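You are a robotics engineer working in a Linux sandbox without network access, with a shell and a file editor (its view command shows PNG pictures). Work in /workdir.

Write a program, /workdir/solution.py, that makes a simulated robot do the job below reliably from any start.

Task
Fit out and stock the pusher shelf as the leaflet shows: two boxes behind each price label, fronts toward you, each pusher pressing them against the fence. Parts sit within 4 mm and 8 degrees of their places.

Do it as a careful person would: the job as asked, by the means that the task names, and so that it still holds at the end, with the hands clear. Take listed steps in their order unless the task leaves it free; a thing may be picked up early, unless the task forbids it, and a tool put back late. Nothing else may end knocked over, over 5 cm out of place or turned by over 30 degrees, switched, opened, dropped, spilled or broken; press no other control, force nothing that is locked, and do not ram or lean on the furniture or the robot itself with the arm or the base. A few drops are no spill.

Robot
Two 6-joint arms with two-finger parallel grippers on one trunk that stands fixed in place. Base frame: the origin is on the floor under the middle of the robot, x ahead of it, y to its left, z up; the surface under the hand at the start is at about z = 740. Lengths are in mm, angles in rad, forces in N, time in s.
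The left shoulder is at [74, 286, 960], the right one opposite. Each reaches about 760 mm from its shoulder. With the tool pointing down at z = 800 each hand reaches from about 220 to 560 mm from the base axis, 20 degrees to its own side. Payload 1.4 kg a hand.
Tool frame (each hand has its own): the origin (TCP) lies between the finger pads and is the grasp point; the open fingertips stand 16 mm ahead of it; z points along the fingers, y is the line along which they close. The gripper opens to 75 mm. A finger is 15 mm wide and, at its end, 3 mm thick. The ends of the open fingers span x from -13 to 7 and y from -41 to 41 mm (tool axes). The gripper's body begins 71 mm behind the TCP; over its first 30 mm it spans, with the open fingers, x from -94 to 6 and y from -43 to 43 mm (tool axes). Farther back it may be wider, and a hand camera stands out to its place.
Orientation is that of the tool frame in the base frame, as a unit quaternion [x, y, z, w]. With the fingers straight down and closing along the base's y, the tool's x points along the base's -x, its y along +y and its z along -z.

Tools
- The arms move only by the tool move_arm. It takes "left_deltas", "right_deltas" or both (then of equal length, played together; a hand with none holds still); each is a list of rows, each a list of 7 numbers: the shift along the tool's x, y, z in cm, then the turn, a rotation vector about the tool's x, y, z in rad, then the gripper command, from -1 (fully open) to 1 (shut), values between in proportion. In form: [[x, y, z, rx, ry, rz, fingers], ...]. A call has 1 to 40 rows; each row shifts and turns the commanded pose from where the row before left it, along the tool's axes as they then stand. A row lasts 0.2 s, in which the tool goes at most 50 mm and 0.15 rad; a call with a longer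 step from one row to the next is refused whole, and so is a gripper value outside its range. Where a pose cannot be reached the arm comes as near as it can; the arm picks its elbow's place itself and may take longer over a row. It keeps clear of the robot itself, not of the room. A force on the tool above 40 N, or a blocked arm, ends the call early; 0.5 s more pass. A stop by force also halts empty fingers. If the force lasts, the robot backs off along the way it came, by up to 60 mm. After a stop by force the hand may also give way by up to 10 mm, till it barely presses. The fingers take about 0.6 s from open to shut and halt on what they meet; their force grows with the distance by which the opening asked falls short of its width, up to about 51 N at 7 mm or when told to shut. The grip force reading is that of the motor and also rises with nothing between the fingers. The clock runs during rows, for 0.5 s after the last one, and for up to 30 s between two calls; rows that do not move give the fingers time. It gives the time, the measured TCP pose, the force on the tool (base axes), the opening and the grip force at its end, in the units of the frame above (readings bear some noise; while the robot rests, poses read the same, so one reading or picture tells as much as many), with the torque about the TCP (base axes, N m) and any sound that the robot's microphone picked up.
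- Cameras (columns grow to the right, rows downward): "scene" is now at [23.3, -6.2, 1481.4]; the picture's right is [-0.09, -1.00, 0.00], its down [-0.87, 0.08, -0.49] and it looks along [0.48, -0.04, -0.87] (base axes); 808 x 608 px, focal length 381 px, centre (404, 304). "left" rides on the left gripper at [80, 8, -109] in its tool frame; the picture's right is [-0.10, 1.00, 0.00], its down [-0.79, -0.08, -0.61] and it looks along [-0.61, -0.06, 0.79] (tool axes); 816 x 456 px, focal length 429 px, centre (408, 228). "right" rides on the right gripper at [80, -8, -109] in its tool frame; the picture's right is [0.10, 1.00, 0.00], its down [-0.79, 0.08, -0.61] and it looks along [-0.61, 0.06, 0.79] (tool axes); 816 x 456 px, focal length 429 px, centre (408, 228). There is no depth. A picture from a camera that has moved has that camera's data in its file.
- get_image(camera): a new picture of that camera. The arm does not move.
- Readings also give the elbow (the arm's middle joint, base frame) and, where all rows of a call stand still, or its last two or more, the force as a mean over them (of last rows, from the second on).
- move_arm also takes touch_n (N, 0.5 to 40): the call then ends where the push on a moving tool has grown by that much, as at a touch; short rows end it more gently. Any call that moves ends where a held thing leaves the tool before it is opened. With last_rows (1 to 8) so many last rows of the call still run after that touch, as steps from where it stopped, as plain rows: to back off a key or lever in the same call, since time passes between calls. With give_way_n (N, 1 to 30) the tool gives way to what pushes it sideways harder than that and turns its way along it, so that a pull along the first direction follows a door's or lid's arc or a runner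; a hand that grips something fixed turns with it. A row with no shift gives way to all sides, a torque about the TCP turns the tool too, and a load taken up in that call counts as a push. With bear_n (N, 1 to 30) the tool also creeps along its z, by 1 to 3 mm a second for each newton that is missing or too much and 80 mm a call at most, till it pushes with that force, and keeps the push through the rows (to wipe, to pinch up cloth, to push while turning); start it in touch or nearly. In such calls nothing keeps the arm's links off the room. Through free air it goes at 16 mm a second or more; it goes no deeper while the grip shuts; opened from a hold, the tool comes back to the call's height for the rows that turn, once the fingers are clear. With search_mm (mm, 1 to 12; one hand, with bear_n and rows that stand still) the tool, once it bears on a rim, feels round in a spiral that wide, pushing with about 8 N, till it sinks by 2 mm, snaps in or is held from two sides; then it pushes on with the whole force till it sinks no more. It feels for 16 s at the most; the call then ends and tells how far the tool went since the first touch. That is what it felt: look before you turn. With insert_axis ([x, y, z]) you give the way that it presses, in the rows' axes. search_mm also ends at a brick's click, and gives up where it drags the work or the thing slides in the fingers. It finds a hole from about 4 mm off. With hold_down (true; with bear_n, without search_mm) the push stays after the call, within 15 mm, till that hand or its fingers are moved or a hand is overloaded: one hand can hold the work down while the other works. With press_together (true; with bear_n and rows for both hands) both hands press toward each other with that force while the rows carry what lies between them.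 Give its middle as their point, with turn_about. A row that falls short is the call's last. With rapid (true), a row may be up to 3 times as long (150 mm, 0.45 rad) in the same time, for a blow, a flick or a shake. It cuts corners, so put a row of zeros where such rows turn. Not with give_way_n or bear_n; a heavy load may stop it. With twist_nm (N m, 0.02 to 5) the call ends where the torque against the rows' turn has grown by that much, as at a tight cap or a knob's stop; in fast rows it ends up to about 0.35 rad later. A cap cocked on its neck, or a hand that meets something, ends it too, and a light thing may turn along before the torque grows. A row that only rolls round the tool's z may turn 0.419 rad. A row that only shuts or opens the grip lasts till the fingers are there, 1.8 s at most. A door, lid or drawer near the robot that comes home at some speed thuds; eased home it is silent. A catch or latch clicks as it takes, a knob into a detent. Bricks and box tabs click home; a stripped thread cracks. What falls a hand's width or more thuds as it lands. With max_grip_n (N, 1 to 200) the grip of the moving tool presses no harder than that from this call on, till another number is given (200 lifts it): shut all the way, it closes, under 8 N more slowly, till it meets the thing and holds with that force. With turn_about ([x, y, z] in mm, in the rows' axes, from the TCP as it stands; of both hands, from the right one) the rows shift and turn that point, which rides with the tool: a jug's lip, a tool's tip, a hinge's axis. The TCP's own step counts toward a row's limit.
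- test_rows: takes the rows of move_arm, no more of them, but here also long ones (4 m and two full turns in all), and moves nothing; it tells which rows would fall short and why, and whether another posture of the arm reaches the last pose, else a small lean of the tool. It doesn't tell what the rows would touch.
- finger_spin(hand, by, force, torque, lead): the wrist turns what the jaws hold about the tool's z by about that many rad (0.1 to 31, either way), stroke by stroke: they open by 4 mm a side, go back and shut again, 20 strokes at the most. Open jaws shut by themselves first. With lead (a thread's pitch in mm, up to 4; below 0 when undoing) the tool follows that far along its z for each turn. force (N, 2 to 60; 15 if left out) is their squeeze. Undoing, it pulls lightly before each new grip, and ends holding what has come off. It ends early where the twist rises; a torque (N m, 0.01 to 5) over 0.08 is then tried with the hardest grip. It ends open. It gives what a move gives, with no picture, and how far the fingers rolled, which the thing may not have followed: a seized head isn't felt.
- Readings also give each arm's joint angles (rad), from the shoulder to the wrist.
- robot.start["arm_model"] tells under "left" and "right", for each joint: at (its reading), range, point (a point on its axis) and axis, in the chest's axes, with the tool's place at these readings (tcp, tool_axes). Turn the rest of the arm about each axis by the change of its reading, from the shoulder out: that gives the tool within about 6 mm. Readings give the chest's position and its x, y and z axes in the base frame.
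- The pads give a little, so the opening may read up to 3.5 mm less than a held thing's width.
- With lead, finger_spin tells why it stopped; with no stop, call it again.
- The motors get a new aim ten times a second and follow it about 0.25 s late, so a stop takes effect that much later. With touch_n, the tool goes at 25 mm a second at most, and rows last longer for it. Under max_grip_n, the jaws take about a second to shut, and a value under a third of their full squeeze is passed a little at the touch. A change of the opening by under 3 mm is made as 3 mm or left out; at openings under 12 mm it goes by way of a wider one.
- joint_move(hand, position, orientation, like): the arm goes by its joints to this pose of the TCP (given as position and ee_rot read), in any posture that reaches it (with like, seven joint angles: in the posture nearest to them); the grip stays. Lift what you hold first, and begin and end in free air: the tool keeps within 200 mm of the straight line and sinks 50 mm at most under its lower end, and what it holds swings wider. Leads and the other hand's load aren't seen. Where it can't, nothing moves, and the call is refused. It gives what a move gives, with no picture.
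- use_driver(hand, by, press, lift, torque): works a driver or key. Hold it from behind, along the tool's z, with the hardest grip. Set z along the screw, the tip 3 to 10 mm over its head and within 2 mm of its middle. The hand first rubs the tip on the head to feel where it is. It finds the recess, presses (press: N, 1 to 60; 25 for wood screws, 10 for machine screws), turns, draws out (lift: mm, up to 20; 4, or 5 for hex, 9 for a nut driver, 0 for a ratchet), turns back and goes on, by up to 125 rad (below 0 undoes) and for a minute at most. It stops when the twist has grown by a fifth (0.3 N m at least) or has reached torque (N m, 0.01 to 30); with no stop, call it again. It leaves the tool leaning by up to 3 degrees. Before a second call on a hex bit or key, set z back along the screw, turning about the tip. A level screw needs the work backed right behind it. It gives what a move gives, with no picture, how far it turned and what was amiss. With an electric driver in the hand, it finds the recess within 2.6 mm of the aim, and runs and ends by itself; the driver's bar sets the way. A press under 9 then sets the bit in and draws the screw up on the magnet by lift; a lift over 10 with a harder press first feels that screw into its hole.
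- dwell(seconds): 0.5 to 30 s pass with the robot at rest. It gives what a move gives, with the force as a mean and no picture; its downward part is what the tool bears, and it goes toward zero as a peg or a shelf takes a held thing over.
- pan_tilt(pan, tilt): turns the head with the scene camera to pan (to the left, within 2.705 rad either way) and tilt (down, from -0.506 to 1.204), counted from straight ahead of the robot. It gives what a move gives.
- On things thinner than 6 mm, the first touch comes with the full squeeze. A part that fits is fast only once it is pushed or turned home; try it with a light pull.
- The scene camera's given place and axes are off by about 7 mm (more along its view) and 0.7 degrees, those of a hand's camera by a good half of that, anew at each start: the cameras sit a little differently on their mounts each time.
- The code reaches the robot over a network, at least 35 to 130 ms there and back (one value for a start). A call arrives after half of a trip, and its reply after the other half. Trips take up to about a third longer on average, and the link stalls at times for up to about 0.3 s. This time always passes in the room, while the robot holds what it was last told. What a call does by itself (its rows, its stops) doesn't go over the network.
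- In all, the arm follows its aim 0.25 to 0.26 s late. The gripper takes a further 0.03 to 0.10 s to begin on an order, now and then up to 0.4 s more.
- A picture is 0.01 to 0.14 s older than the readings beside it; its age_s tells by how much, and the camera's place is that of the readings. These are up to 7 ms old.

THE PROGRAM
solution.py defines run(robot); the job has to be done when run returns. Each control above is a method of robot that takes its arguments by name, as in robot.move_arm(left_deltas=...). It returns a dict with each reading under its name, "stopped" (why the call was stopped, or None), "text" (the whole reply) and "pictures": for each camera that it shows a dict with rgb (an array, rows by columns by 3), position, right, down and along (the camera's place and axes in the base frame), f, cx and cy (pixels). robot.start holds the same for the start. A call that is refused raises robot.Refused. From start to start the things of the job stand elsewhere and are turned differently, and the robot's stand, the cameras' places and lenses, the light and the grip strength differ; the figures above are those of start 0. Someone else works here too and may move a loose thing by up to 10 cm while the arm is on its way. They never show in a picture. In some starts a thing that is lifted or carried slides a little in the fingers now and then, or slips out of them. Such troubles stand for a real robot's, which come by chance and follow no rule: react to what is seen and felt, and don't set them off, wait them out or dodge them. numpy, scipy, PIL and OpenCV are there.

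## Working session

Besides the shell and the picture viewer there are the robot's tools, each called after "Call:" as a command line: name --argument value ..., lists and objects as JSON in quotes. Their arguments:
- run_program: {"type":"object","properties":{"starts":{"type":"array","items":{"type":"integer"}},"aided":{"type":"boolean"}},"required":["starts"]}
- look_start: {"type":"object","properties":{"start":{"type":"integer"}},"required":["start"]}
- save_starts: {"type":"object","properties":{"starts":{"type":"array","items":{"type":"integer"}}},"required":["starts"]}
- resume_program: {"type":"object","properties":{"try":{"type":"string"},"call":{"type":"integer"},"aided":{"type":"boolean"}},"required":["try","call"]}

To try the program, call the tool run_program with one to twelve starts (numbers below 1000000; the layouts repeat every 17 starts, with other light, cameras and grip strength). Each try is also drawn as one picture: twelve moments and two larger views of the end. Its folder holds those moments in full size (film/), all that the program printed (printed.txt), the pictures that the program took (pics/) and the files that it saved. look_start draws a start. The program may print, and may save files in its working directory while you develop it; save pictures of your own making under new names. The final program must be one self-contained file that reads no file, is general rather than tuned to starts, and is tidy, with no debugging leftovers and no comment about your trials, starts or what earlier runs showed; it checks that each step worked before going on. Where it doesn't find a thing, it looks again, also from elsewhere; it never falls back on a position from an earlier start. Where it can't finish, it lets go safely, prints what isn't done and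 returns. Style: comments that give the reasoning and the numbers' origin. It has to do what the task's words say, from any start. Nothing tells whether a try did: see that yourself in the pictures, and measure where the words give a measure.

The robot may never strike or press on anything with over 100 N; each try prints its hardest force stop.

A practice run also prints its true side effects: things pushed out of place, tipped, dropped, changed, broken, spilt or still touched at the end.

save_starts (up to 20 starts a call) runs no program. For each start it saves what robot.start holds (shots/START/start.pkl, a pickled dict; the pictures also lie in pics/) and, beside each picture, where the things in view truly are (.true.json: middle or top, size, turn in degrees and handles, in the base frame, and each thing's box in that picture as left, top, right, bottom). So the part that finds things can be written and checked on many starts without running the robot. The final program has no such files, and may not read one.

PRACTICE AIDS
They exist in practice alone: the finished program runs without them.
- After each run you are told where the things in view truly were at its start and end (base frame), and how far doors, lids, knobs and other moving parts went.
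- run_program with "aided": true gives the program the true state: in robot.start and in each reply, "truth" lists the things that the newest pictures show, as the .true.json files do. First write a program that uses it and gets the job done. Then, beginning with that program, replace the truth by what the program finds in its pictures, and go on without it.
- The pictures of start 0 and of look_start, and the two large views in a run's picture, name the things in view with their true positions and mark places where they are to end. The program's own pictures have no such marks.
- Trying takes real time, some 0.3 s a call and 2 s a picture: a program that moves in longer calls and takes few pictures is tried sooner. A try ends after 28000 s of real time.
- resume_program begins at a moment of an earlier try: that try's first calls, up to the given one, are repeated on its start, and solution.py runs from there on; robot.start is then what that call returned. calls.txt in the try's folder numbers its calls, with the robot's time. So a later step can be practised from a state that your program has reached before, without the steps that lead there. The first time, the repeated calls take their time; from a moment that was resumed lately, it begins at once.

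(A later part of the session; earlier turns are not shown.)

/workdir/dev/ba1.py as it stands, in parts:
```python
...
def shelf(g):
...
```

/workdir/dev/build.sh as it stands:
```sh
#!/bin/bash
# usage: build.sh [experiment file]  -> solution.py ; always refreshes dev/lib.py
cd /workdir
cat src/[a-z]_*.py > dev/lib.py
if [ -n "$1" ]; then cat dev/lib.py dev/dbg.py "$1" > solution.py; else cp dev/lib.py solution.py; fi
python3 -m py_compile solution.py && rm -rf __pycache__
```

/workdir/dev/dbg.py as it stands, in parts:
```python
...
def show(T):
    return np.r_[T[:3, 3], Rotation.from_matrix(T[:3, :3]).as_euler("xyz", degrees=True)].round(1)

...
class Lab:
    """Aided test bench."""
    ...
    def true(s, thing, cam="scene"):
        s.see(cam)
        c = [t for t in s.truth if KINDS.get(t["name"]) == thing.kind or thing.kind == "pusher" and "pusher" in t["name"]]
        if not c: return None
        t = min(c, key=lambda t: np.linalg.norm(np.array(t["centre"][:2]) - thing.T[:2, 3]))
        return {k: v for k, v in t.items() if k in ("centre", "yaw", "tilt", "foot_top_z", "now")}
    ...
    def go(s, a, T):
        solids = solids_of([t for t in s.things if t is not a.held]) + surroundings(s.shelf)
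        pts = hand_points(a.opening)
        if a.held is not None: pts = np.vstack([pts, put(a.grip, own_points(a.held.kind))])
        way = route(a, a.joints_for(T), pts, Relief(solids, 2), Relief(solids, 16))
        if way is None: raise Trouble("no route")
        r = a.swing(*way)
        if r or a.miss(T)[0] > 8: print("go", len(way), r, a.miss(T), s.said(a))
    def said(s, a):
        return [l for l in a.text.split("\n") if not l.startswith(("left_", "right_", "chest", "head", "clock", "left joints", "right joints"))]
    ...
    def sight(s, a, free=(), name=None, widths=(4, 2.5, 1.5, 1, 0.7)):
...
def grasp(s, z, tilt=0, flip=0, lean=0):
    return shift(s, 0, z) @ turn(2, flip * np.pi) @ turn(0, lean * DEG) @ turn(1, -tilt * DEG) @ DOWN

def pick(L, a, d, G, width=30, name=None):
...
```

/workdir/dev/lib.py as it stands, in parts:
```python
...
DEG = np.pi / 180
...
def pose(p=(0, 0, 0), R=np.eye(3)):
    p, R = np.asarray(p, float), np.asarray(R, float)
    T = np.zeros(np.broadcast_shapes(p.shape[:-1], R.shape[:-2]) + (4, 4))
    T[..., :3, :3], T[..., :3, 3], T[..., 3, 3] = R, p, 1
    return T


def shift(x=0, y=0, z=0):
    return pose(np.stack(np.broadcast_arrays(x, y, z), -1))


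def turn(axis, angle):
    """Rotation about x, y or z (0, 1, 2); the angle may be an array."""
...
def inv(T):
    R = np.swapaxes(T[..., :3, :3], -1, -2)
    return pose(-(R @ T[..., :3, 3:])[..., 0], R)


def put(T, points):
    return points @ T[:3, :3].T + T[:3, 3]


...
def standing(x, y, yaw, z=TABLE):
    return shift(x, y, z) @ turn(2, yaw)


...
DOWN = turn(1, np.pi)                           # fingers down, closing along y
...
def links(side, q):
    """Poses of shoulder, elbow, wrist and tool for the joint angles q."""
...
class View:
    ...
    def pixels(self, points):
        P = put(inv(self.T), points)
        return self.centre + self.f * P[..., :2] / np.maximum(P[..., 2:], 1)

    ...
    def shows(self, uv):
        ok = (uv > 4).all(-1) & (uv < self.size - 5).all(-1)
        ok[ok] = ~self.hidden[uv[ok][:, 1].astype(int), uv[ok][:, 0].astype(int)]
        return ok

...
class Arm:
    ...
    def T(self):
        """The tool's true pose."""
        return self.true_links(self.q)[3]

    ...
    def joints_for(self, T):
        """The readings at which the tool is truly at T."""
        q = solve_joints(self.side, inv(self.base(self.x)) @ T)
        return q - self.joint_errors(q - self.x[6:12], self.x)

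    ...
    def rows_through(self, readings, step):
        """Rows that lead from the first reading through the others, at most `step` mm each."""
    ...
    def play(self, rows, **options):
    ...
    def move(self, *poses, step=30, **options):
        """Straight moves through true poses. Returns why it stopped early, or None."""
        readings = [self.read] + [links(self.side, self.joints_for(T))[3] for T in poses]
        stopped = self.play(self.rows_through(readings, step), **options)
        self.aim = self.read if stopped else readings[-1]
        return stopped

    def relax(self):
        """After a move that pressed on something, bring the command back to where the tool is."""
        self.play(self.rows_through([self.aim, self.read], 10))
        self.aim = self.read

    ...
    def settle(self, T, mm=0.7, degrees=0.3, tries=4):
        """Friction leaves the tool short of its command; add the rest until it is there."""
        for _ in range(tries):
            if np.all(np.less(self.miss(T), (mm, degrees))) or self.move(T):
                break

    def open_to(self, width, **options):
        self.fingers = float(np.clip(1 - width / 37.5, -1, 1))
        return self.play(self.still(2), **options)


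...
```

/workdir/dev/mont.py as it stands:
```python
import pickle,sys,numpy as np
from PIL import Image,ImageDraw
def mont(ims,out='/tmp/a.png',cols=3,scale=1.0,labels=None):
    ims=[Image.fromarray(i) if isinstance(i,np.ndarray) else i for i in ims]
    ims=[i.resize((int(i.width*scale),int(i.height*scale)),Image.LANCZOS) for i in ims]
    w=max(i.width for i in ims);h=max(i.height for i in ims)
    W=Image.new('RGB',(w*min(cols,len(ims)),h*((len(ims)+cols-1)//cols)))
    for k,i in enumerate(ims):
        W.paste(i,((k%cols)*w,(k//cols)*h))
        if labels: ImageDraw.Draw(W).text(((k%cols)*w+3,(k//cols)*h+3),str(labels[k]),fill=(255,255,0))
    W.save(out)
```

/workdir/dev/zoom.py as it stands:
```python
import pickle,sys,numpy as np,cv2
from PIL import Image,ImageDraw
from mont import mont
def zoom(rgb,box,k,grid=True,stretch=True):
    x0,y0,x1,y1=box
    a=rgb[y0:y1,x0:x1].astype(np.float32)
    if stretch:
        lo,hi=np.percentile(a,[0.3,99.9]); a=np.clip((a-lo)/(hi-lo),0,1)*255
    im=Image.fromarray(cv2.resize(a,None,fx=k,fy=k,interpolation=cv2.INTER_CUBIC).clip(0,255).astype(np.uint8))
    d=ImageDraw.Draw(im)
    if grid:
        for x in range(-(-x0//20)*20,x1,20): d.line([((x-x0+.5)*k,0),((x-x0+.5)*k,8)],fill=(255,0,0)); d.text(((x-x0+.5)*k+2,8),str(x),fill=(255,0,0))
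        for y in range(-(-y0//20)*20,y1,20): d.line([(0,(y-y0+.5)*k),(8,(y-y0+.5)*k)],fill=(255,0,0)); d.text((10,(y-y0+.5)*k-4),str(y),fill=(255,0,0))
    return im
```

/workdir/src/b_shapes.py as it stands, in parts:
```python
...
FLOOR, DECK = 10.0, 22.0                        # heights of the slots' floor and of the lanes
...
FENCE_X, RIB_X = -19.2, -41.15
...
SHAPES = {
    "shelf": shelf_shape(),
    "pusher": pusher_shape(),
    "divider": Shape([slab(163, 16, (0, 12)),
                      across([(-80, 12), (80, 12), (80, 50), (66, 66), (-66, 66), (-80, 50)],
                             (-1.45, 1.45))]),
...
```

Call:
run_program --starts '[13]' --aided true

```text
start 13: the program ran to its end; ended at 193 s after 155 calls; force stops 0; side effects: none; picture: runs/009_start13/film.png
truly, at the start (base frame, mm): shelf divider middle [423.0, -276.0, 773.0], turned -84.0 degrees; shelf divider middle [413.0, -325.0, 773.0], turned -92.0 degrees; shelf divider middle [421.0, -410.0, 773.0], turned -105.0 degrees; shelf divider middle [252.0, -491.0, 773.0], turned -92.0 degrees; front fence middle [265.0, -46.0, 763.0], turned -88.0 degrees; rose soap box middle [252.0, 217.0, 781.0], turned -92.0 degrees; rose soap box middle [384.0, 210.0, 781.0], turned -91.0 degrees; tea soap box middle [323.0, 230.0, 781.0], turned -92.0 degrees; tea soap box middle [498.0, 257.0, 781.0], turned 2.0 degrees; plaster box middle [210.0, 339.0, 785.0], turned -85.0 degrees; plaster box middle [282.0, 387.0, 785.0], turned -115.0 degrees; price strip middle [222.0, -129.0, 755.0], turned -88.0 degrees; right pusher middle [356.0, -176.0, 788.0], slid to -0.0 (shut 0.0, open 135.0); left pusher middle [356.0, 50.0, 788.0], slid to -0.0 (shut 0.0, open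 135.0); middle pusher middle [356.0, -76.0, 788.0], slid to -0.0 (shut 0.0, open 135.0); leaflet middle [688.0, -49.0, 873.0], turned -93.0 degrees
truly, at the end (base frame, mm): shelf divider middle [423.0, -276.0, 773.0], turned -84.0 degrees; shelf divider middle [413.0, -325.0, 773.0], turned -92.0 degrees; shelf divider middle [252.0, -491.0, 773.0], turned -92.0 degrees; front fence middle [321.0, -42.0, 769.0], turned -90.0 degrees; rose soap box middle [252.0, 217.0, 781.0], turned -92.0 degrees; rose soap box middle [384.0, 210.0, 781.0], turned -91.0 degrees; tea soap box middle [323.0, 230.0, 781.0], turned -92.0 degrees; tea soap box middle [498.0, 257.0, 781.0], turned 2.0 degrees; plaster box middle [210.0, 339.0, 785.0], turned -85.0 degrees; plaster box middle [282.0, 387.0, 785.0], turned -115.0 degrees; price strip middle [315.0, -50.0, 786.0], turned -90.0 degrees; middle pusher middle [356.0, -76.0, 788.0], slid to -0.0 (shut 0.0, open 135.0); left pusher middle [356.0, 50.0, 788.0], slid to -0.0 (shut 0.0, open 135.0); right pusher middle [356.0, -176.0, 788.0], slid to -0.0 (shut 0.0, open 135.0); leaflet middle [688.0, -49.0, 873.0], turned -93.0 degrees
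truly, parts that move: right pusher slides from 0 (shut) to 135 (open) mm: -0 at the start, -0 to -0 on the way, -0 at the end; left pusher slides from 0 (shut) to 135 (open) mm: -0 at the start, -0 to -0 on the way, -0 at the end; middle pusher slides from 0 (shut) to 135 (open) mm: -0 at the start, -0 to 14.6 on the way, -0 at the end
 88, 'foot_top_z': [762.0, 776.0]}
 look strip [0.38 0.48 0.58 0.62 0.68] [613  75 124  34 144] inn [-0.11 -0.52 -0.39  0.1   0.06  0.17] [array([ 0.66,  0.21, -0.  , -0.  , -0.  , -0.08])]
 look None [0.31 0.48 0.45 0.73 0.61] [458  47 108   3 136] inn [-0.19 -0.82 -0.31  0.05 -0.06  0.18] [array([-0.02, -0.06,  0.  ,  0.  , -0.  , -0.  ])]
shut off [-0.68 -0.78 -1.06  0.33 -0.43 -0.08] F [-0.7  1.   0.4] w 10.4 None []
lifted [ 223.6 -131.5  798.6    0.1   -0.2  -88. ] {'centre': [224.0, -129.0, 814.0], 'yaw': -88.0, 'tilt': 0, 'foot_top_z': [798.0, 829.0]} 10.4
 look hover [0.47 0.47 0.48 0.  ] [673  70 168   0] inn [-0.09  0.26  0.75 -0.09 -0.06 -0.12] []
strip 0 0 off [ 3.28 -1.2  19.52 -0.2  -0.34  0.11] F [-3.8 -3.6 15.2] w 10.4 None []
     {'centre': [314.0, -53.0, 786.0], 'yaw': -90.0, 'tilt': 0, 'foot_top_z': [771.0, 801.0]}
 look seated [0.57 0.56 0.46 0.  ] [474   7 288   0] inn [-0.47 -0.59 -1.31 -0.03 -0.04  0.15] []
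   out off [ 2.58 -0.11 42.05 -0.34 -0.48  0.2 ] F [ 0.4 -0.6 -5.3] w 10.4 None []
strip 2.5 2 off [ 7.38  2.79 19.41  0.36 -0.49 -0.14] F [-2.8 -3.2 18.2] w 10.4 None []
     {'centre': [318.0, -57.0, 786.0], 'yaw': -90.0, 'tilt': 0, 'foot_top_z': [771.0, 801.0]}
   out off [ 6.08  7.64 39.6   1.11 -0.12 -0.09] F [-4.7 -5.1 -1.4] w 10.4 None []
strip -2.5 -2 off [ 1.91 -1.63 19.48 -0.2  -0.6  -0.03] F [-2.9 -4.4 13.3] w 10.4 None []
     {'centre': [315.0, -52.0, 786.0], 'yaw': -90.0, 'tilt': 0, 'foot_top_z': [771.0, 801.0]}
   out off [ 3.49 -1.49 45.79 -0.6  -0.94 -0.09] F [-0.8 -1.3 -1.9] w 10.4 None []
strip 2.5 -2 off [ 6.37 -2.08 19.63 -0.49 -0.47  0.25] F [-2.5 -3.7 12.9] w 10.4 None []
     {'centre': [314.0, -56.0, 786.0], 'yaw': -90.0, 'tilt': 0, 'foot_top_z': [771.0, 801.0]}
   out off [ 7.33 -0.85 45.28 -0.97 -0.56  0.65] F [-0.4  0.  -2.1] w 10.4 None []
strip -2.5 2 off [-5.03  4.27 19.33  1.09  1.06  0.27] F [-1.  -0.2 16.6] w 10.4 None []
     {'centre': [320.0, -45.0, 786.0], 'yaw': -90.0, 'tilt': 1, 'foot_top_z': [771.0, 801.0]}
   out off [ 1.38  2.28 39.55  0.17  0.06 -0.14] F [-1.6 -1.2 -2.1] w 10.4 None []
strip 0 0 off [ 0.32 -1.68 19.3  -0.53  0.81 -0.02] F [-2.8 -3.1 13.3] w 10.4 None []
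     {'centre': [314.0, -50.0, 786.0], 'yaw': -90.0, 'tilt': 1, 'foot_top_z': [771.0, 801.0]}
goal [314.8 -50.  750.    0.    0.  -90. ] {'centre': [315.0, -50.0, 786.0], 'yaw': -90.0, 'tilt': 2, 'foot_top_z': [771.0, 801.0]}
 look end [0.47 0.56 0.57 0.  ] [591  33 153   0] inn [-0.1   0.15  0.25 -0.02  0.    0.06] []
```

```bash
cd /workdir; cat > dev/pics.sh <<'E'
#!/bin/bash
# pics.sh [run dir or ''] glob [cols] [scale]
d=${1:-$(ls -d /workdir/runs/* | tail -1)}
cd $d; python3 -c "
import sys,glob;sys.path.insert(0,'/workdir/dev')
from mont import mont
from PIL import Image
f=sorted(sum((glob.glob(g) for g in '$2'.split()),[]));mont([Image.open(x).convert('RGB') for x in f],cols=${3:-2},scale=${4:-1},labels=f)"
E
chmod +x dev/pics.sh; dev/pics.sh '' 'o*.jpg' 3 0.75; cut -c1-150 $(ls -d runs/* | tail -1)/printed.txt | head -30 | tail -23
```

```text
 look fence [0.51 0.48 0.57 0.   0.66] [779 152  76   0 283] inn [-0.75  0.75  0.77 -0.05  0.2   0.15] [array([ 0.74,  0.18, -0.  , -0.  , -0.  ,  0.5
 look None [0.48 0.51 0.52 0.   0.63] [732 145 132   0 276] inn [-0.02  0.95  0.56  0.04  0.17  0.06] [array([ 0.  ,  0.04, -0.  , -0.  , -0.  ,  0.01
shut off [-0.05 -0.65 -0.37  0.26 -0.34  0.31] F [-0.4  0.5 -0.3] w 3.4 None []
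lifted [265.7 -47.3 798.    0.   -0.4 -87.7] {'centre': [266.0, -46.0, 821.0], 'yaw': -88.0, 'tilt': 0, 'foot_top_z': [797.0, 844.0]} 3.4
 look hover [0.6  0.56 0.52 0.  ] [635  33 227   0] inn [ 0.15  0.47  0.27 -0.09 -0.01 -0.04] []
fence 0 0 off [2.33 0.54 3.55 0.4  0.35 0.06] F [-4.1 -2.4  2.3] w 3.4 None []
     {'centre': [337.0, -51.0, 777.0], 'yaw': -90.0, 'tilt': 1, 'foot_top_z': [752.0, 802.0]}
fence 2.5 2 off [-2.06  3.87 10.74  1.    1.34 -0.04] F [-7.1 -3.1  7.2] w 3.4 None []
     {'centre': [340.0, -48.0, 785.0], 'yaw': -90.0, 'tilt': 1, 'foot_top_z': [762.0, 808.0]}
fence -2.5 -2 off [ 0.63 -7.43 10.67 -0.82  0.43 -0.23] F [-5.9 -5.4  8.1] w 3.4 None []
     {'centre': [330.0, -50.0, 785.0], 'yaw': -90.0, 'tilt': 1, 'foot_top_z': [762.0, 808.0]}
fence 2.5 -2 off [1.97 0.02 1.   1.05 1.15 0.07] F [-5.4 -2.2  2.3] w 3.4 None []
     {'centre': [336.0, -51.0, 775.0], 'yaw': -90.0, 'tilt': 1, 'foot_top_z': [750.0, 799.0]}
fence -2.5 2 off [-7.41  4.2  10.65  0.87  2.27  0.1 ] F [-5.4 -2.9  7.6] w 3.4 None []
     {'centre': [340.0, -43.0, 785.0], 'yaw': -90.0, 'tilt': 1, 'foot_top_z': [762.0, 808.0]}
fence 0 0 off [-7.34  4.28 10.48  1.12  2.91 -0.11] F [-4.8 -2.6  7. ] w 3.4 None []
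     {'centre': [340.0, -42.0, 785.0], 'yaw': -90.0, 'tilt': 1, 'foot_top_z': [762.0, 808.0]}
goal [336.8 -50.  750.    0.    0.  -90. ] {'centre': [319.0, -43.0, 769.0], 'yaw': -89.0, 'tilt': 88, 'foot_top_z': [762.0, 776.0]}
 look strip [0.38 0.48 0.58 0.62 0.68] [613  75 124  34 144] inn [-0.11 -0.52 -0.39  0.1   0.06  0.17] [array([ 0.66,  0.21, -0.  , -0.  , -0.  , -0.0
 look None [0.31 0.48 0.45 0.73 0.61] [458  47 108   3 136] inn [-0.19 -0.82 -0.31  0.05 -0.06  0.18] [array([-0.02, -0.06,  0.  ,  0.  , -0.  , -0.  
shut off [-0.68 -0.78 -1.06  0.33 -0.43 -0.08] F [-0.7  1.   0.4] w 10.4 None []
lifted [ 223.6 -131.5  798.6    0.1   -0.2  -88. ] {'centre': [224.0, -129.0, 814.0], 'yaw': -88.0, 'tilt': 0, 'foot_top_z': [798.0, 829.0]} 10.4
 look hover [0.47 0.47 0.48 0.  ] [673  70 168   0] inn [-0.09  0.26  0.75 -0.09 -0.06 -0.12] []
```

View /tmp/a.png

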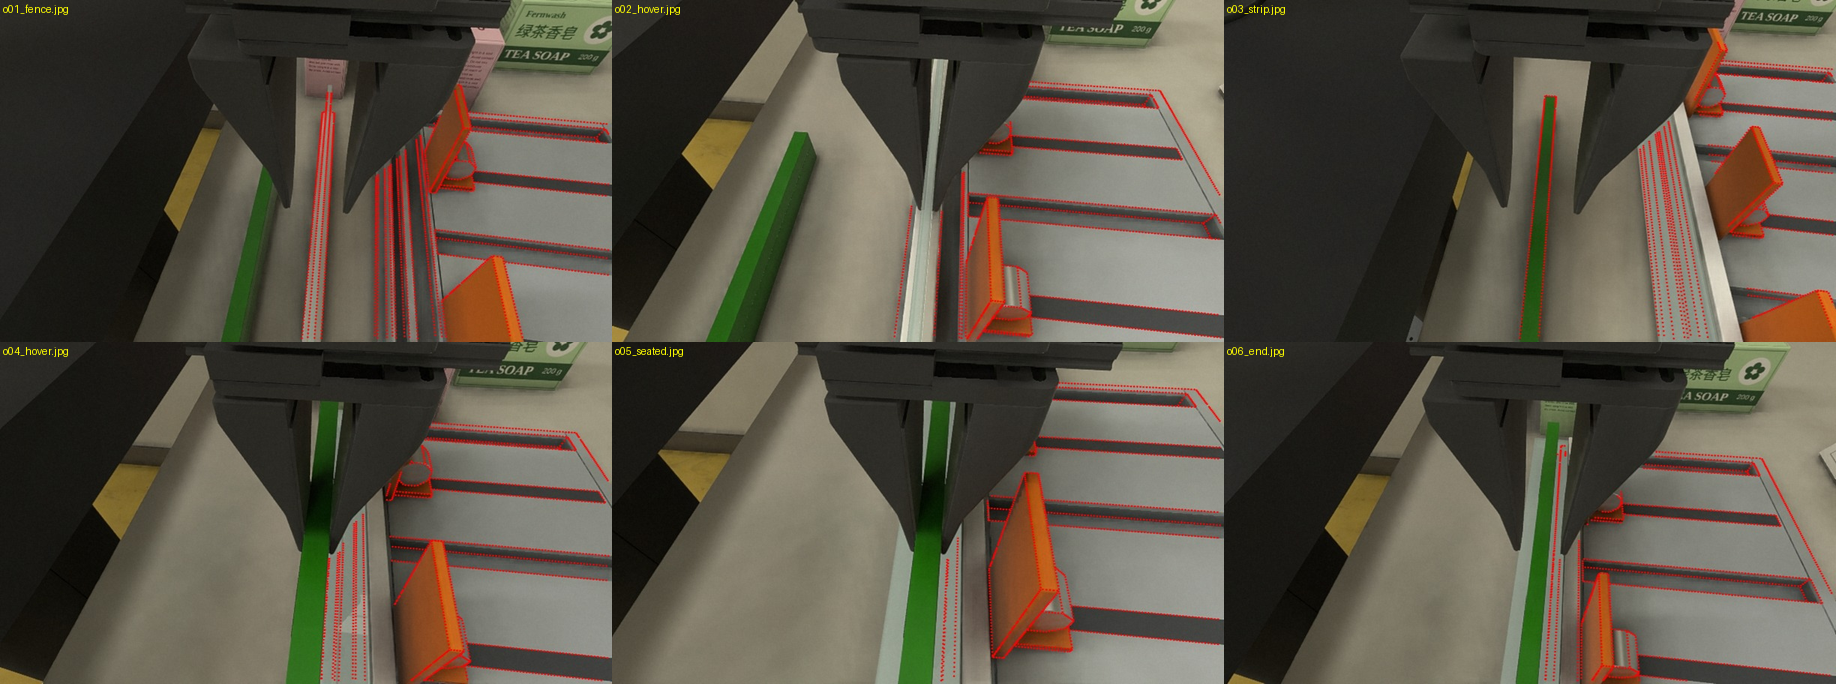

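```bash
cd /workdir; cat > /tmp/t4.py <<'E'
exec(open('/tmp/t3.py').read().split("if __name__")[0])
from zoom import zoom
def crops2(P,n=6,half=40,k=5):
    P=np.array(P,float); out=[]
    for nm,v in V:
        uv=v.pixels(P[None])
        if v.shows(uv)[0] and (uv>20).all() and (uv<v.size-20).all(): out.append((np.linalg.norm(v.T[:3,3]-P),nm,v,uv[0]))
    out.sort(key=lambda o:o[0]); ims=[];lab=[]
    for d,nm,v,(u,w) in out[:n]:
        u,w=int(u),int(w)
        ims.append(zoom(v.rgb,(max(u-half,0),max(w-half,0),u+half,w+half),k,grid=False).rotate(180)); lab.append(f'{nm} {d:.0f} {(v.T[:3,3]-P).round()}')
    return ims,lab
a,la=crops2([227.7,-293,755],4); b,lb=crops2([216.3,35,755],4); c,lc=crops2([315,-210,760],4)
mont(a+b+c,cols=4,labels=la+lb+lc)
E
OMP_NUM_THREADS=1 python3 /tmp/t4.py
```

```text
(no output)
```

View /tmp/a.png

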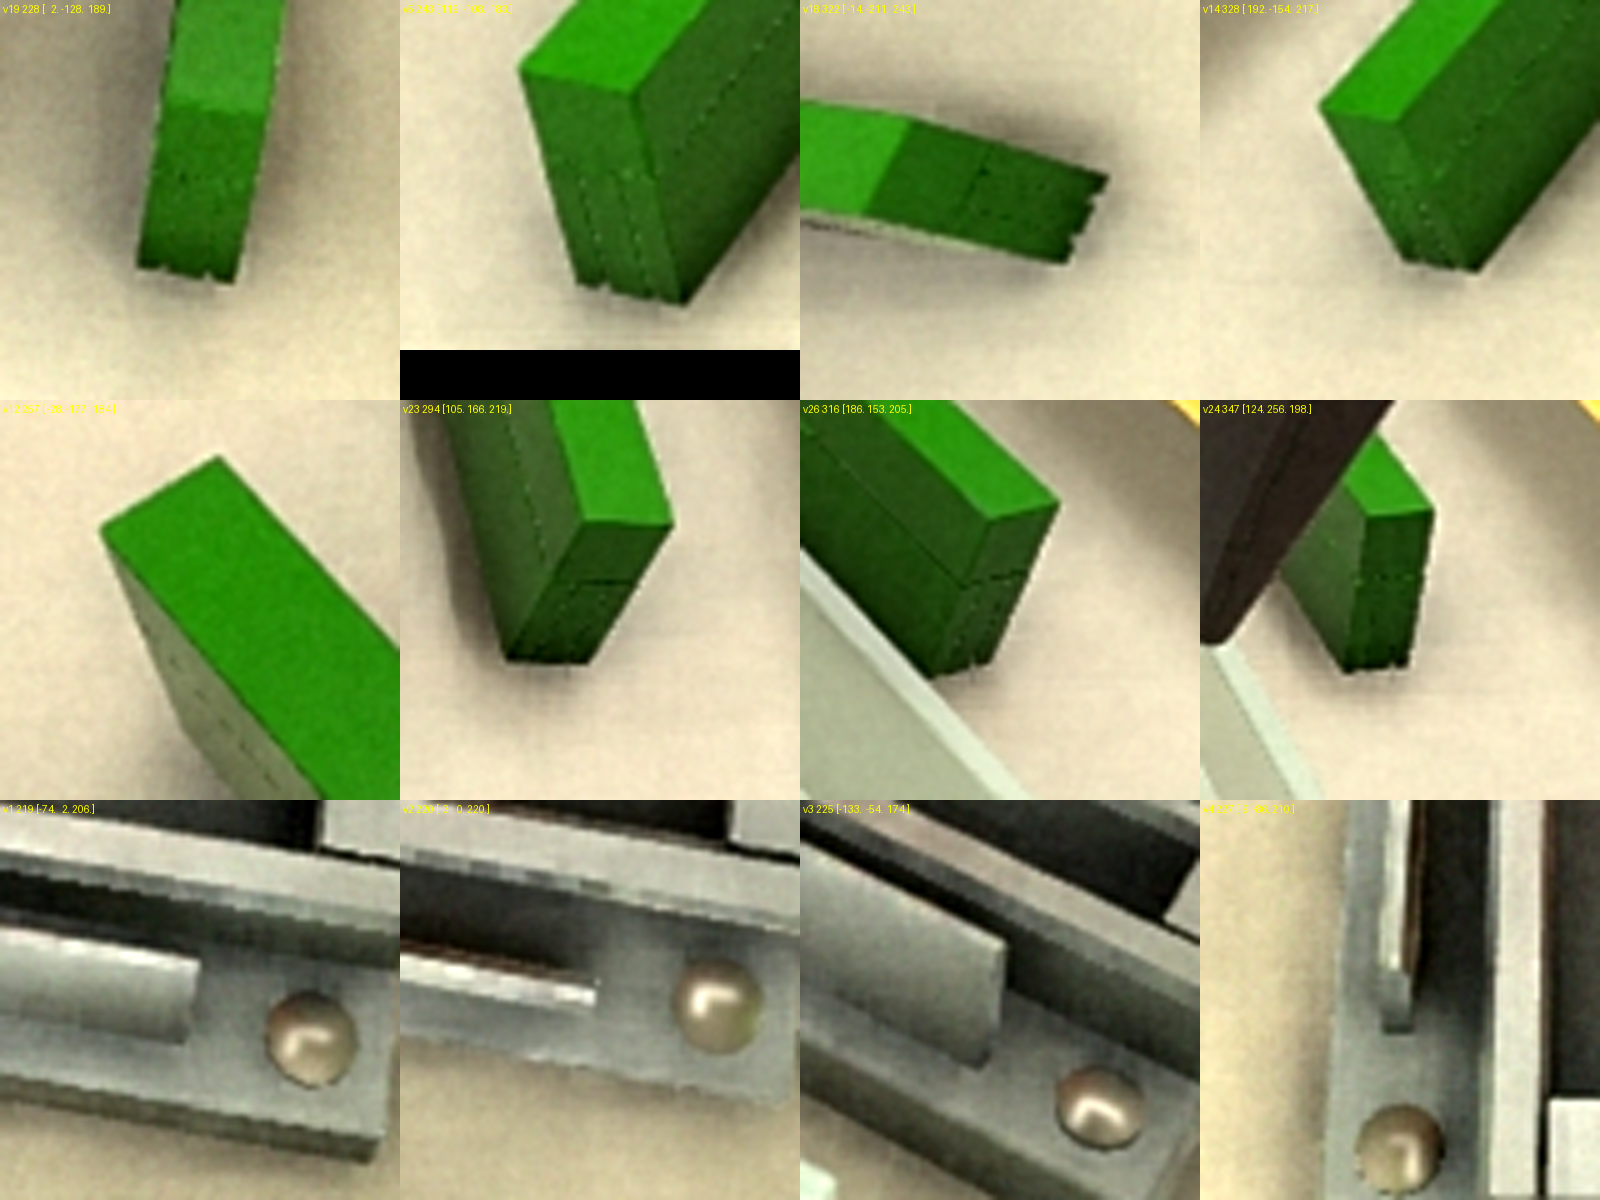

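```bash
cd /workdir; cat >> dev/dbg.py <<'E'

SEATS = {"divider": (12, 1, 5.5), "fence": (12, 1, 2.8), "strip": (17, -1, 2.8)}
def seat(L, a, goal, end=None):
    d = a.held; rim, inward, pitch = SEATS[d.kind]; H = inv(a.grip)
    end = end or np.sign(H[0, 0]); half = SHAPES[d.kind].high[0]
    tip = np.array([end * half, 0, 0])
    def at(along, aside, up, pitch):
        return goal @ pose(tip + [along * end * inward, aside, up]) @ turn(1, end * pitch * DEG) @ pose(-tip) @ H
    def ends():
        return (put(inv(goal) @ d.T, np.array([tip, -tip])) - [tip, -tip]) * [end * inward, 1, 1]
    for aside in (0, 1.3, -1.3, 2.6, -2.6, 3.9, -3.9):
        a.move(at(-5, aside, rim + 4, pitch), step=12); a.settle(at(-5, aside, rim + 4, pitch), 0.6, 0.2, 2); e0 = ends()
        a.move(at(-5, aside, rim - 11, pitch), step=5); e = ends(); print("   peck", aside, e0[0], e.ravel())
        if e[0, 2] < rim - 6.5: break
        a.relax()
    else:
        return False
    y = e[0, 1]
    a.move(at(6, y, rim - 11, pitch), step=4); print("   slid", ends().ravel())
    a.move(at(ends()[0, 0], y, -2, 0), step=2); print("   level", ends().ravel(), a.force, L.said(a))
    if ends()[:, 2].max() > 3:
        a.move(shift(z=-8) @ a.T, step=3); print("   push", ends().ravel(), a.force, L.said(a))
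    return ends()[:, 2].max() < 5
E
cat > dev/e3.py <<'E'
def run(robot):
    L = Lab(robot, ("right",)); a = L.arms["right"]
    trials = ((0, 0), (2.5, 2), (-2.5, -2), (2.5, -1), (0, 0), (0, 0))
    for kind, G, x, w in (("fence", grasp(-15, 44, 0, 1), FENCE_X, 8), ("strip", grasp(-15, 29, 0, 1), RIB_X, 16)):
        d = [t for t in L.loose if t.kind == kind][0]
        pick(L, a, d, G, 26)
        goal = L.shelf.T @ standing(x, 0, -np.pi / 2, FLOOR); H = inv(a.grip)
        L.go(a, shift(z=50, x=-15) @ goal @ H); L.sight(a)
        for k, (ex, ey) in enumerate(trials):
            ok = seat(L, a, goal @ shift(ex, ey), 1 if k != 4 else -1); print(kind, ex, ey, ok, L.true(d))
            if k < 5 or not ok: a.move(shift(z=25) @ a.T, step=8)
        if not ok: return
        a.held = None; a.open_to(w); a.move(shift(z=70) @ a.T); print("goal", show(goal), L.true(d)); d.T = goal
    L.sight(a, name="end")
E
dev/build.sh dev/e3.py
```

```text
(no output)
```

Call:
run_program --starts '[13]' --aided true

```text
start 13: the program ran to its end; ended at 215 s after 191 calls; force stops 0; side effects: none; picture: runs/010_start13/film.png
truly, at the start (base frame, mm): shelf divider middle [423.0, -276.0, 773.0], turned -84.0 degrees; shelf divider middle [413.0, -325.0, 773.0], turned -92.0 degrees; shelf divider middle [421.0, -410.0, 773.0], turned -105.0 degrees; shelf divider middle [252.0, -491.0, 773.0], turned -92.0 degrees; front fence middle [265.0, -46.0, 763.0], turned -88.0 degrees; rose soap box middle [252.0, 217.0, 781.0], turned -92.0 degrees; rose soap box middle [384.0, 210.0, 781.0], turned -91.0 degrees; tea soap box middle [323.0, 230.0, 781.0], turned -92.0 degrees; tea soap box middle [498.0, 257.0, 781.0], turned 2.0 degrees; plaster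 box middle [210.0, 339.0, 785.0], turned -85.0 degrees; plaster box middle [282.0, 387.0, 785.0], turned -115.0 degrees; price strip middle [222.0, -129.0, 755.0], turned -88.0 degrees; right pusher middle [356.0, -176.0, 788.0], slid to -0.0 (shut 0.0, open 135.0); left pusher middle [356.0, 50.0, 788.0], slid to -0.0 (shut 0.0, open 135.0); middle pusher middle [356.0, -76.0, 788.0], slid to -0.0 (shut 0.0, open 135.0); leaflet middle [688.0, -49.0, 873.0], turned -93.0 degrees
truly, at the end (base frame, mm): shelf divider middle [423.0, -276.0, 773.0], turned -84.0 degrees; shelf divider middle [252.0, -491.0, 773.0], turned -92.0 degrees; front fence middle [337.0, -51.0, 773.0], turned -90.0 degrees; rose soap box middle [252.0, 217.0, 781.0], turned -92.0 degrees; rose soap box middle [384.0, 210.0, 781.0], turned -91.0 degrees; tea soap box middle [323.0, 230.0, 781.0], turned -92.0 degrees; tea soap box middle [498.0, 257.0, 781.0], turned 2.0 degrees; plaster box middle [210.0, 339.0, 785.0], turned -85.0 degrees; plaster box middle [282.0, 387.0, 785.0], turned -115.0 degrees; price strip middle [315.0, -50.0, 765.0], turned -90.0 degrees; middle pusher middle [356.0, -76.0, 788.0], slid to -0.0 (shut 0.0, open 135.0); left pusher middle [356.0, 50.0, 788.0], slid to -0.0 (shut 0.0, open 135.0); right pusher middle [356.0, -176.0, 788.0], slid to -0.0 (shut 0.0, open 135.0); leaflet middle [688.0, -49.0, 873.0], turned -93.0 degrees
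truly, parts that move: right pusher slides from 0 (shut) to 135 (open) mm: -0 at the start, -0 to -0 on the way, -0 at the end; left pusher slides from 0 (shut) to 135 (open) mm: -0 at the start, -0 to 1.5 on the way, -0 at the end; middle pusher slides from 0 (shut) to 135 (open) mm: -0 at the start, -0 to -0 on the way, -0 at the end
 -0.  , -0.  ,  0.01])]
shut off [ 0.35  0.   -0.35  0.12  0.04  0.06] F [-0.1 -0.6 -0.1] w 10.4 None []
lifted [ 223.1 -130.6  798.    -0.    -0.1  -88.1] {'centre': [224.0, -129.0, 813.0], 'yaw': -88.0, 'tilt': 0, 'foot_top_z': [798.0, 828.0]} 10.4
 look None [0.6  0.49 0.49 0.  ] [663  94  94   0] inn [-0.04  0.3   0.44 -0.12 -0.   -0.08] []
   peck 0 [-5.26 -0.37 21.98] [-5.09 -0.63  3.91 -5.56 -0.76 21.51]
   slid [ 0.64 -1.48  5.9   0.35 -1.69 19.57]
   level [ 0.72 -0.97  0.39  0.72 -2.01  0.13] [-0.2 -2.8  0.1] []
strip 0 0 True {'centre': [315.0, -49.0, 765.0], 'yaw': -90.0, 'tilt': 0, 'foot_top_z': [750.0, 781.0]}
   peck 0 [-4.83 -0.62 20.31] [-7.49  1.58 15.74 -7.72  1.59 28.09]
   peck 1.3 [-5.1   1.58 21.23] [-5.13  3.03 15.39 -5.6   3.2  32.76]
   peck -1.3 [-3.82 -2.36 20.43] [-4.36 -2.21  8.23 -4.77 -1.23 24.59]
   slid [ 3.16 -3.15  4.81  2.82 -2.75 19.88]
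   level [ 2.81 -2.96 -0.1   2.81 -4.   -0.36] [-0.9 -3.7  2. ] []
strip 2.5 2 True {'centre': [315.0, -49.0, 765.0], 'yaw': -90.0, 'tilt': 0, 'foot_top_z': [750.0, 780.0]}
   peck 0 [-5.49 -0.05 21.45] [-4.49  1.6   5.34 -4.95  1.21 22.61]
   slid [-1.64  0.64  7.82 -1.76  0.82 16.91]
   level [-1.56  0.66  3.13 -1.57  0.28  0.71] [-0.2 -1.7  1. ] []
   push [-1.47  0.38  2.03 -1.48  0.33 -0.39] [-0.7 -3.4  4.2] []
strip -2.5 -2 True {'centre': [315.0, -49.0, 767.0], 'yaw': -90.0, 'tilt': 1, 'foot_top_z': [750.0, 783.0]}
   peck 0 [-5.44 -0.48 20.02] [-5.11  0.69  8.78 -5.48  0.07 24.42]
   slid [ 1.96 -0.2   6.22  1.61  0.52 21.3 ]
   level [ 2.4   0.83 -0.09  2.4  -0.54 -0.35] [-4.2 -6.4  3.3] []
strip 2.5 -1 True {'centre': [315.0, -50.0, 765.0], 'yaw': -90.0, 'tilt': 0, 'foot_top_z': [750.0, 780.0]}
   peck 0 [-5.59 -0.41 20.72] [-5.35 -0.33  7.88 -5.78 -0.47 24.79]
   slid [ 2.84  0.1   2.1   2.55 -0.48 15.79]
   level [ 2.69 -0.74  0.27  2.69 -0.37  1.06] [ 0.6  1.  -0.3] []
strip 0 0 True {'centre': [315.0, -51.0, 766.0], 'yaw': -90.0, 'tilt': 0, 'foot_top_z': [750.0, 781.0]}
   peck 0 [-5.89  0.02 20.89] [-4.53 -0.41  8.37 -4.89  0.27 23.77]
   slid [ 1.04 -0.59  5.37  0.79 -1.15 18.19]
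   level [ 0.35 -0.99 -0.38  0.35 -1.36  0.14] [-2.3 -2.3 -0.1] []
strip 0 0 True {'centre': [315.0, -49.0, 765.0], 'yaw': -90.0, 'tilt': 0, 'foot_top_z': [750.0, 780.0]}
goal [314.8 -50.  750.    0.    0.  -90. ] {'centre': [315.0, -50.0, 765.0], 'yaw': -90.0, 'tilt': 0, 'foot_top_z': [750.0, 780.0]}
 look end [0.59 0.55 0.55 0.  ] [663  52 101   0] inn [-0.4  -0.33 -0.47  0.07 -0.04  0.12] []
```

```bash
cd /workdir; grep -v "^ look" $(ls -d runs/* | tail -1)/printed.txt | cut -c1-130 | head -50
```

```text
right fingers 0.6734730375371609
right [-12.59   1.93   3.33] [-0.2  -0.6  -0.01 -0.03 -0.13  0.34 -3.85 -0.62 -4.58  0.    0.06  0.09  0.67  1.14  0.  ] [ 5.63  0
shut off [-0.84 -1.    0.39  0.03 -0.01 -0.19] F [-0.1 -0.5  0.7] w 3.4 None []
lifted [264.8 -49.3 794.9  -0.2  -0.4 -87.2] {'centre': [266.0, -48.0, 817.0], 'yaw': -87.0, 'tilt': 0, 'foot_top_z': [794.0, 841.
   peck 0 [-4.93  0.5  13.37] [-5.75 -0.49  4.76 -5.31  0.67 22.07]
   slid [ 2.23  0.23 -0.58  2.75 -0.04 18.19]
   level [ 2.9   0.27 -0.06  2.91 -0.24  2.21] [-4.1 -2.8  2. ] []
fence 0 0 True {'centre': [337.0, -51.0, 774.0], 'yaw': -90.0, 'tilt': 1, 'foot_top_z': [750.0, 799.0]}
   peck 0 [-4.57 -0.41 16.6 ] [-1.04  0.72 10.62 -0.83  0.32 22.71]
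   peck 1.3 [-5.25  0.98 15.58] [-4.67  1.09 11.04 -4.25  0.91 27.87]
   peck -1.3 [-4.8  -1.07 15.84] [-3.78  0.57 10.78 -3.42  0.75 26.42]
   peck 2.6 [-5.83  1.44 16.21] [-2.16  1.78 11.   -1.89  1.71 24.74]
   peck -2.6 [-5.94 -1.29 18.68] [-4.16 -0.33 10.33 -3.88 -0.45 24.32]
   peck 3.9 [-5.42  1.1  16.71] [-2.72  1.64 11.07 -2.48  1.66 23.86]
   peck -3.9 [-5.92 -1.78 16.49] [-6.25 -2.87  2.94 -5.8  -2.42 20.27]
   slid [-0.22 -2.37 -1.19  0.35 -2.06 18.56]
   level [ 0.77 -2.11 -0.44  0.79 -2.63  2.79] [-1.6 -0.5  1.4] []
fence 2.5 2 True {'centre': [337.0, -51.0, 775.0], 'yaw': -90.0, 'tilt': 1, 'foot_top_z': [750.0, 799.0]}
   peck 0 [-5.64  0.19 15.79] [-6.49  1.43  3.71 -5.92  1.09 23.42]
   slid [ 4.26  2.02 -1.44  4.67  1.83 15.21]
   level [ 4.    1.76 -0.02  4.03 -0.16  3.96] [-0.1 -0.2  1. ] []
   push [ 4.49  2.51 -1.78  4.49  1.29 -0.42] [-0.5  0.1  4.4] []
fence -2.5 -2 True {'centre': [337.0, -51.0, 773.0], 'yaw': -90.0, 'tilt': 0, 'foot_top_z': [750.0, 796.0]}
   peck 0 [-4.59 -0.26 17.68] [-5.13  1.08  2.48 -4.68  1.91 20.02]
   slid [-0.34  0.84 -1.42  0.2   0.55 17.84]
   level [ 0.45  1.1  -1.02  0.48  0.58  3.15] [-3.9 -2.9  0.9] []
   push [-0.14  1.95 -2.03 -0.13  0.73  0.49] [-2.5  0.7  2.4] []
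fence 2.5 -1 True {'centre': [337.0, -51.0, 773.0], 'yaw': -90.0, 'tilt': 0, 'foot_top_z': [750.0, 796.0]}
   peck 0 [-4.87 -0.4  16.68] [-4.84 -1.15  0.17 -4.28 -0.45 19.65]
   slid [-0.24 -1.65  0.67  0.34 -1.61 20.5 ]
   level [ 0.47 -0.77  0.01  0.48 -1.62  3.4 ] [-4.7 -5.5  3.4] []
   push [ 0.36 -1.19 -1.77  0.37 -0.67 -0.04] [-2.2 -2.8  5.7] []
fence 0 0 True {'centre': [337.0, -49.0, 773.0], 'yaw': -90.0, 'tilt': 0, 'foot_top_z': [750.0, 796.0]}
   peck 0 [-4.98  0.42 16.93] [-2.3   0.98 11.43 -2.04 -0.82 24.46]
   peck 1.3 [-5.94  1.81 15.14] [-3.71 -0.47  5.41 -3.3   1.1  21.97]
   slid [ 2.34  0.39  0.05  2.86  0.77 18.83]
   level [ 2.01 -0.07  0.28  2.02 -1.29  2.84] [-3.9 -3.7  2.5] []
fence 0 0 True {'centre': [337.0, -51.0, 774.0], 'yaw': -90.0, 'tilt': 0, 'foot_top_z': [750.0, 798.0]}
goal [336.8 -50.  750.    0.    0.  -90. ] {'centre': [337.0, -51.0, 773.0], 'yaw': -90.0, 'tilt': 0, 'foot_top_z': [750.0, 796.0]
shut off [ 0.35  0.   -0.35  0.12  0.04  0.06] F [-0.1 -0.6 -0.1] w 10.4 None []
lifted [ 223.1 -130.6  798.    -0.    -0.1  -88.1] {'centre': [224.0, -129.0, 813.0], 'yaw': -88.0, 'tilt': 0, 'foot_top_z': [798.
   peck 0 [-5.26 -0.37 21.98] [-5.09 -0.63  3.91 -5.56 -0.76 21.51]
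   slid [ 0.64 -1.48  5.9   0.35 -1.69 19.57]
   level [ 0.72 -0.97  0.39  0.72 -2.01  0.13] [-0.2 -2.8  0.1] []
strip 0 0 True {'centre': [315.0, -49.0, 765.0], 'yaw': -90.0, 'tilt': 0, 'foot_top_z': [750.0, 781.0]}
   peck 0 [-4.83 -0.62 20.31] [-7.49  1.58 15.74 -7.72  1.59 28.09]
   peck 1.3 [-5.1   1.58 21.23] [-5.13  3.03 15.39 -5.6   3.2  32.76]
   peck -1.3 [-3.82 -2.36 20.43] [-4.36 -2.21  8.23 -4.77 -1.23 24.59]
   slid [ 3.16 -3.15  4.81  2.82 -2.75 19.88]
   level [ 2.81 -2.96 -0.1   2.81 -4.   -0.36] [-0.9 -3.7  2. ] []
```

```bash
cd /workdir; cat > dev/e4.py <<'E'
def run(robot):
    L = Lab(robot, ("right",)); a = L.arms["right"]
    p = L.pushers[1]; P0 = p.T
    a.open_to(0, max_grip_n=200)
    G = lambda x, z=80, tilt=10: P0 @ shift(x, 0, z) @ turn(1, -tilt * DEG) @ DOWN
    def rep(tag):
        print(tag, (inv(P0) @ a.T)[:3, 3], a.force, a.opening, L.said(a), L.true(p))
    L.go(a, G(-45, 130)); a.move(G(-45)); rep("front")
    for x in (-25, 0, 50, 90, 100, 110, 120, 125, 130):
        a.play(a.rows_through([a.aim, links(a.side, a.joints_for(G(x)))[3]], 10)); a.aim = links(a.side, a.joints_for(G(x)))[3]; rep(f"push {x}")
    a.relax(); a.move(G(80), step=10); rep("back"); robot.dwell(seconds=3); rep("waited")
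    p.T = P0 @ shift(135)
    a.move(G(80, 150)); L.sight(a, name="locked")
    a.open_to(62); a.move(G(127, 150)); a.move(G(127, 82), step=15); a.settle(G(127, 82)); rep("astride")
    a.open_to(0, max_grip_n=20); rep("gripped"); a.aim = a.read
    for x in (122, 117, 112, 107, 100, 90, 80):
        a.play(a.rows_through([a.aim, links(a.side, a.joints_for(G(x, 82)))[3]], 5)); a.aim = links(a.side, a.joints_for(G(x, 82)))[3]; rep(f"pull {x}")
    a.open_to(62); rep("let go"); a.move(shift(z=70) @ a.T); rep("end")
E
dev/build.sh dev/e4.py
```

```text
(no output)
```

Call:
run_program --starts '[13]' --aided true

```text
start 13: the program ran to its end; ended at 84 s after 72 calls; force stops 0; side effects: none; picture: runs/011_start13/film.png
truly, at the start (base frame, mm): shelf divider middle [423.0, -276.0, 773.0], turned -84.0 degrees; shelf divider middle [413.0, -325.0, 773.0], turned -92.0 degrees; shelf divider middle [421.0, -410.0, 773.0], turned -105.0 degrees; shelf divider middle [252.0, -491.0, 773.0], turned -92.0 degrees; front fence middle [265.0, -46.0, 763.0], turned -88.0 degrees; rose soap box middle [252.0, 217.0, 781.0], turned -92.0 degrees; rose soap box middle [384.0, 210.0, 781.0], turned -91.0 degrees; tea soap box middle [323.0, 230.0, 781.0], turned -92.0 degrees; tea soap box middle [498.0, 257.0, 781.0], turned 2.0 degrees; plaster box middle [210.0, 339.0, 785.0], turned -85.0 degrees; plaster box middle [282.0, 387.0, 785.0], turned -115.0 degrees; price strip middle [222.0, -129.0, 755.0], turned -88.0 degrees; right pusher middle [356.0, -176.0, 788.0], slid to -0.0 (shut 0.0, open 135.0); left pusher middle [356.0, 50.0, 788.0], slid to -0.0 (shut 0.0, open 135.0); middle pusher middle [356.0, -76.0, 788.0], slid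 to -0.0 (shut 0.0, open 135.0); leaflet middle [688.0, -49.0, 873.0], turned -93.0 degrees
truly, at the end (base frame, mm): shelf divider middle [423.0, -276.0, 773.0], turned -84.0 degrees; shelf divider middle [413.0, -325.0, 773.0], turned -92.0 degrees; shelf divider middle [252.0, -491.0, 773.0], turned -92.0 degrees; front fence middle [265.0, -46.0, 763.0], turned -88.0 degrees; rose soap box middle [252.0, 217.0, 781.0], turned -92.0 degrees; rose soap box middle [384.0, 210.0, 781.0], turned -91.0 degrees; tea soap box middle [323.0, 230.0, 781.0], turned -92.0 degrees; tea soap box middle [498.0, 257.0, 781.0], turned 2.0 degrees; plaster box middle [210.0, 339.0, 785.0], turned -85.0 degrees; plaster box middle [282.0, 387.0, 785.0], turned -115.0 degrees; price strip middle [222.0, -129.0, 755.0], turned -88.0 degrees; middle pusher middle [356.0, -76.0, 788.0], slid to -0.0 (shut 0.0, open 135.0); right pusher middle [356.0, -176.0, 788.0], slid to -0.0 (shut 0.0, open 135.0); left pusher middle [356.0, 50.0, 788.0], slid to -0.0 (shut 0.0, open 135.0); leaflet middle [688.0, -49.0, 873.0], turned -93.0 degrees
truly, parts that move: right pusher slides from 0 (shut) to 135 (open) mm: -0 at the start, -0 to -0 on the way, -0 at the end; left pusher slides from 0 (shut) to 135 (open) mm: -0 at the start, -0 to -0 on the way, -0 at the end; middle pusher slides from 0 (shut) to 135 (open) mm: -0 at the start, -0 to 135 on the way, -0 at the end
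 -4.58  0.    0.06  0.08  0.68  1.14  0.  ] [ 5.58  0.8  -2.41] [ 0.47  0.04 -0.02]
front [-42.61   1.33  84.11] [-0.1 -0.3  1. ] 0.0 [] {'centre': [356.0, -76.0, 788.0], 'now': -0.0}
push -25 [-33.42   0.94  83.33] [-6.2 -2.2  0.1] 0.0 [] {'centre': [357.0, -76.0, 788.0], 'now': 1.0}
push 0 [-15.22   1.05  83.86] [-4.5 -1.8  0.1] 0.0 [] {'centre': [375.0, -76.0, 788.0], 'now': 19.3}
push 50 [30.12  0.63 84.21] [-5.1  0.7  1.7] 0.0 [] {'centre': [420.0, -76.0, 788.0], 'now': 64.5}
push 90 [66.21  0.84 84.2 ] [-11.5  -3.1   0.8] 0.0 [] {'centre': [456.0, -76.0, 788.0], 'now': 100.6}
push 100 [75.91  0.45 84.21] [-11.9  -3.5   0.4] 0.0 [] {'centre': [356.0, -176.0, 788.0], 'now': -0.0}
push 110 [85.42  0.67 83.95] [-14.4  -4.5   0.9] 0.0 [] {'centre': [356.0, -176.0, 788.0], 'now': -0.0}
push 120 [94.53  0.6  83.97] [-15.   -4.6   0.8] 0.0 [] {'centre': [356.0, -176.0, 788.0], 'now': -0.0}
push 125 [101.39   0.72  84.61] [2.4 4.2 1.4] 0.0 [] {'centre': [356.0, -176.0, 788.0], 'now': -0.0}
push 130 [101.36   0.76  84.64] [-8.9 -2.6  1.1] 0.0 [] {'centre': [356.0, -176.0, 788.0], 'now': -0.0}
back [81.56  0.44 79.33] [-6.4 -3.9  0.2] 0.0 [] {'centre': [356.0, -176.0, 788.0], 'now': -0.0}
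waited [81.56  0.44 79.33] [-6.4 -3.9  0.2] 0.0 [] {'centre': [356.0, -176.0, 788.0], 'now': -0.0}
 look locked [0.62 0.   0.57 0.  ] [702   0  73   0] inn [-1.32  0.81 -0.01  0.06 -0.13  0.08] []
astride [126.73  -2.04  79.76] [-9.5 -4.2 -0.2] 61.7 [] {'centre': [490.0, -76.0, 788.0], 'now': 134.5}
gripped [128.12  -0.32  82.51] [-0.7  0.3  0.3] 43.5 [] {'centre': [490.0, -76.0, 788.0], 'now': 134.6}
pull 122 [126.81   0.9   82.85] [5.8 3.  0.6] 43.5 [] {'centre': [490.0, -76.0, 788.0], 'now': 134.4}
pull 117 [126.16   1.31  83.07] [8.4 4.3 1. ] 43.4 [] {'centre': [490.0, -76.0, 788.0], 'now': 134.3}
pull 112 [110.15  -0.34  82.91] [2.7 2.7 0. ] 43.7 [] {'centre': [468.0, -76.0, 788.0], 'now': 112.6}
pull 107 [94.82 -0.75 82.97] [2.9 2.3 1.1] 43.5 [] {'centre': [456.0, -76.0, 788.0], 'now': 100.1}
pull 100 [86.47 -0.45 82.57] [0.  0.7 1.9] 43.5 [] {'centre': [448.0, -76.0, 788.0], 'now': 92.0}
pull 90 [77.18 -0.65 82.5 ] [1.1 3.1 2.2] 43.5 [] {'centre': [438.0, -76.0, 788.0], 'now': 82.5}
pull 80 [66.9  -0.52 82.59] [1.  2.7 2.7] 43.5 [] {'centre': [428.0, -76.0, 788.0], 'now': 72.0}
let go [74.59  0.82 82.07] [0.1 1.6 0.3] 61.5 [] {'centre': [356.0, -76.0, 788.0], 'now': -0.0}
end [ 76.04   1.34 146.9 ] [-4.7 -3.6 -3.1] 61.5 [] {'centre': [356.0, -76.0, 788.0], 'now': -0.0}
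```

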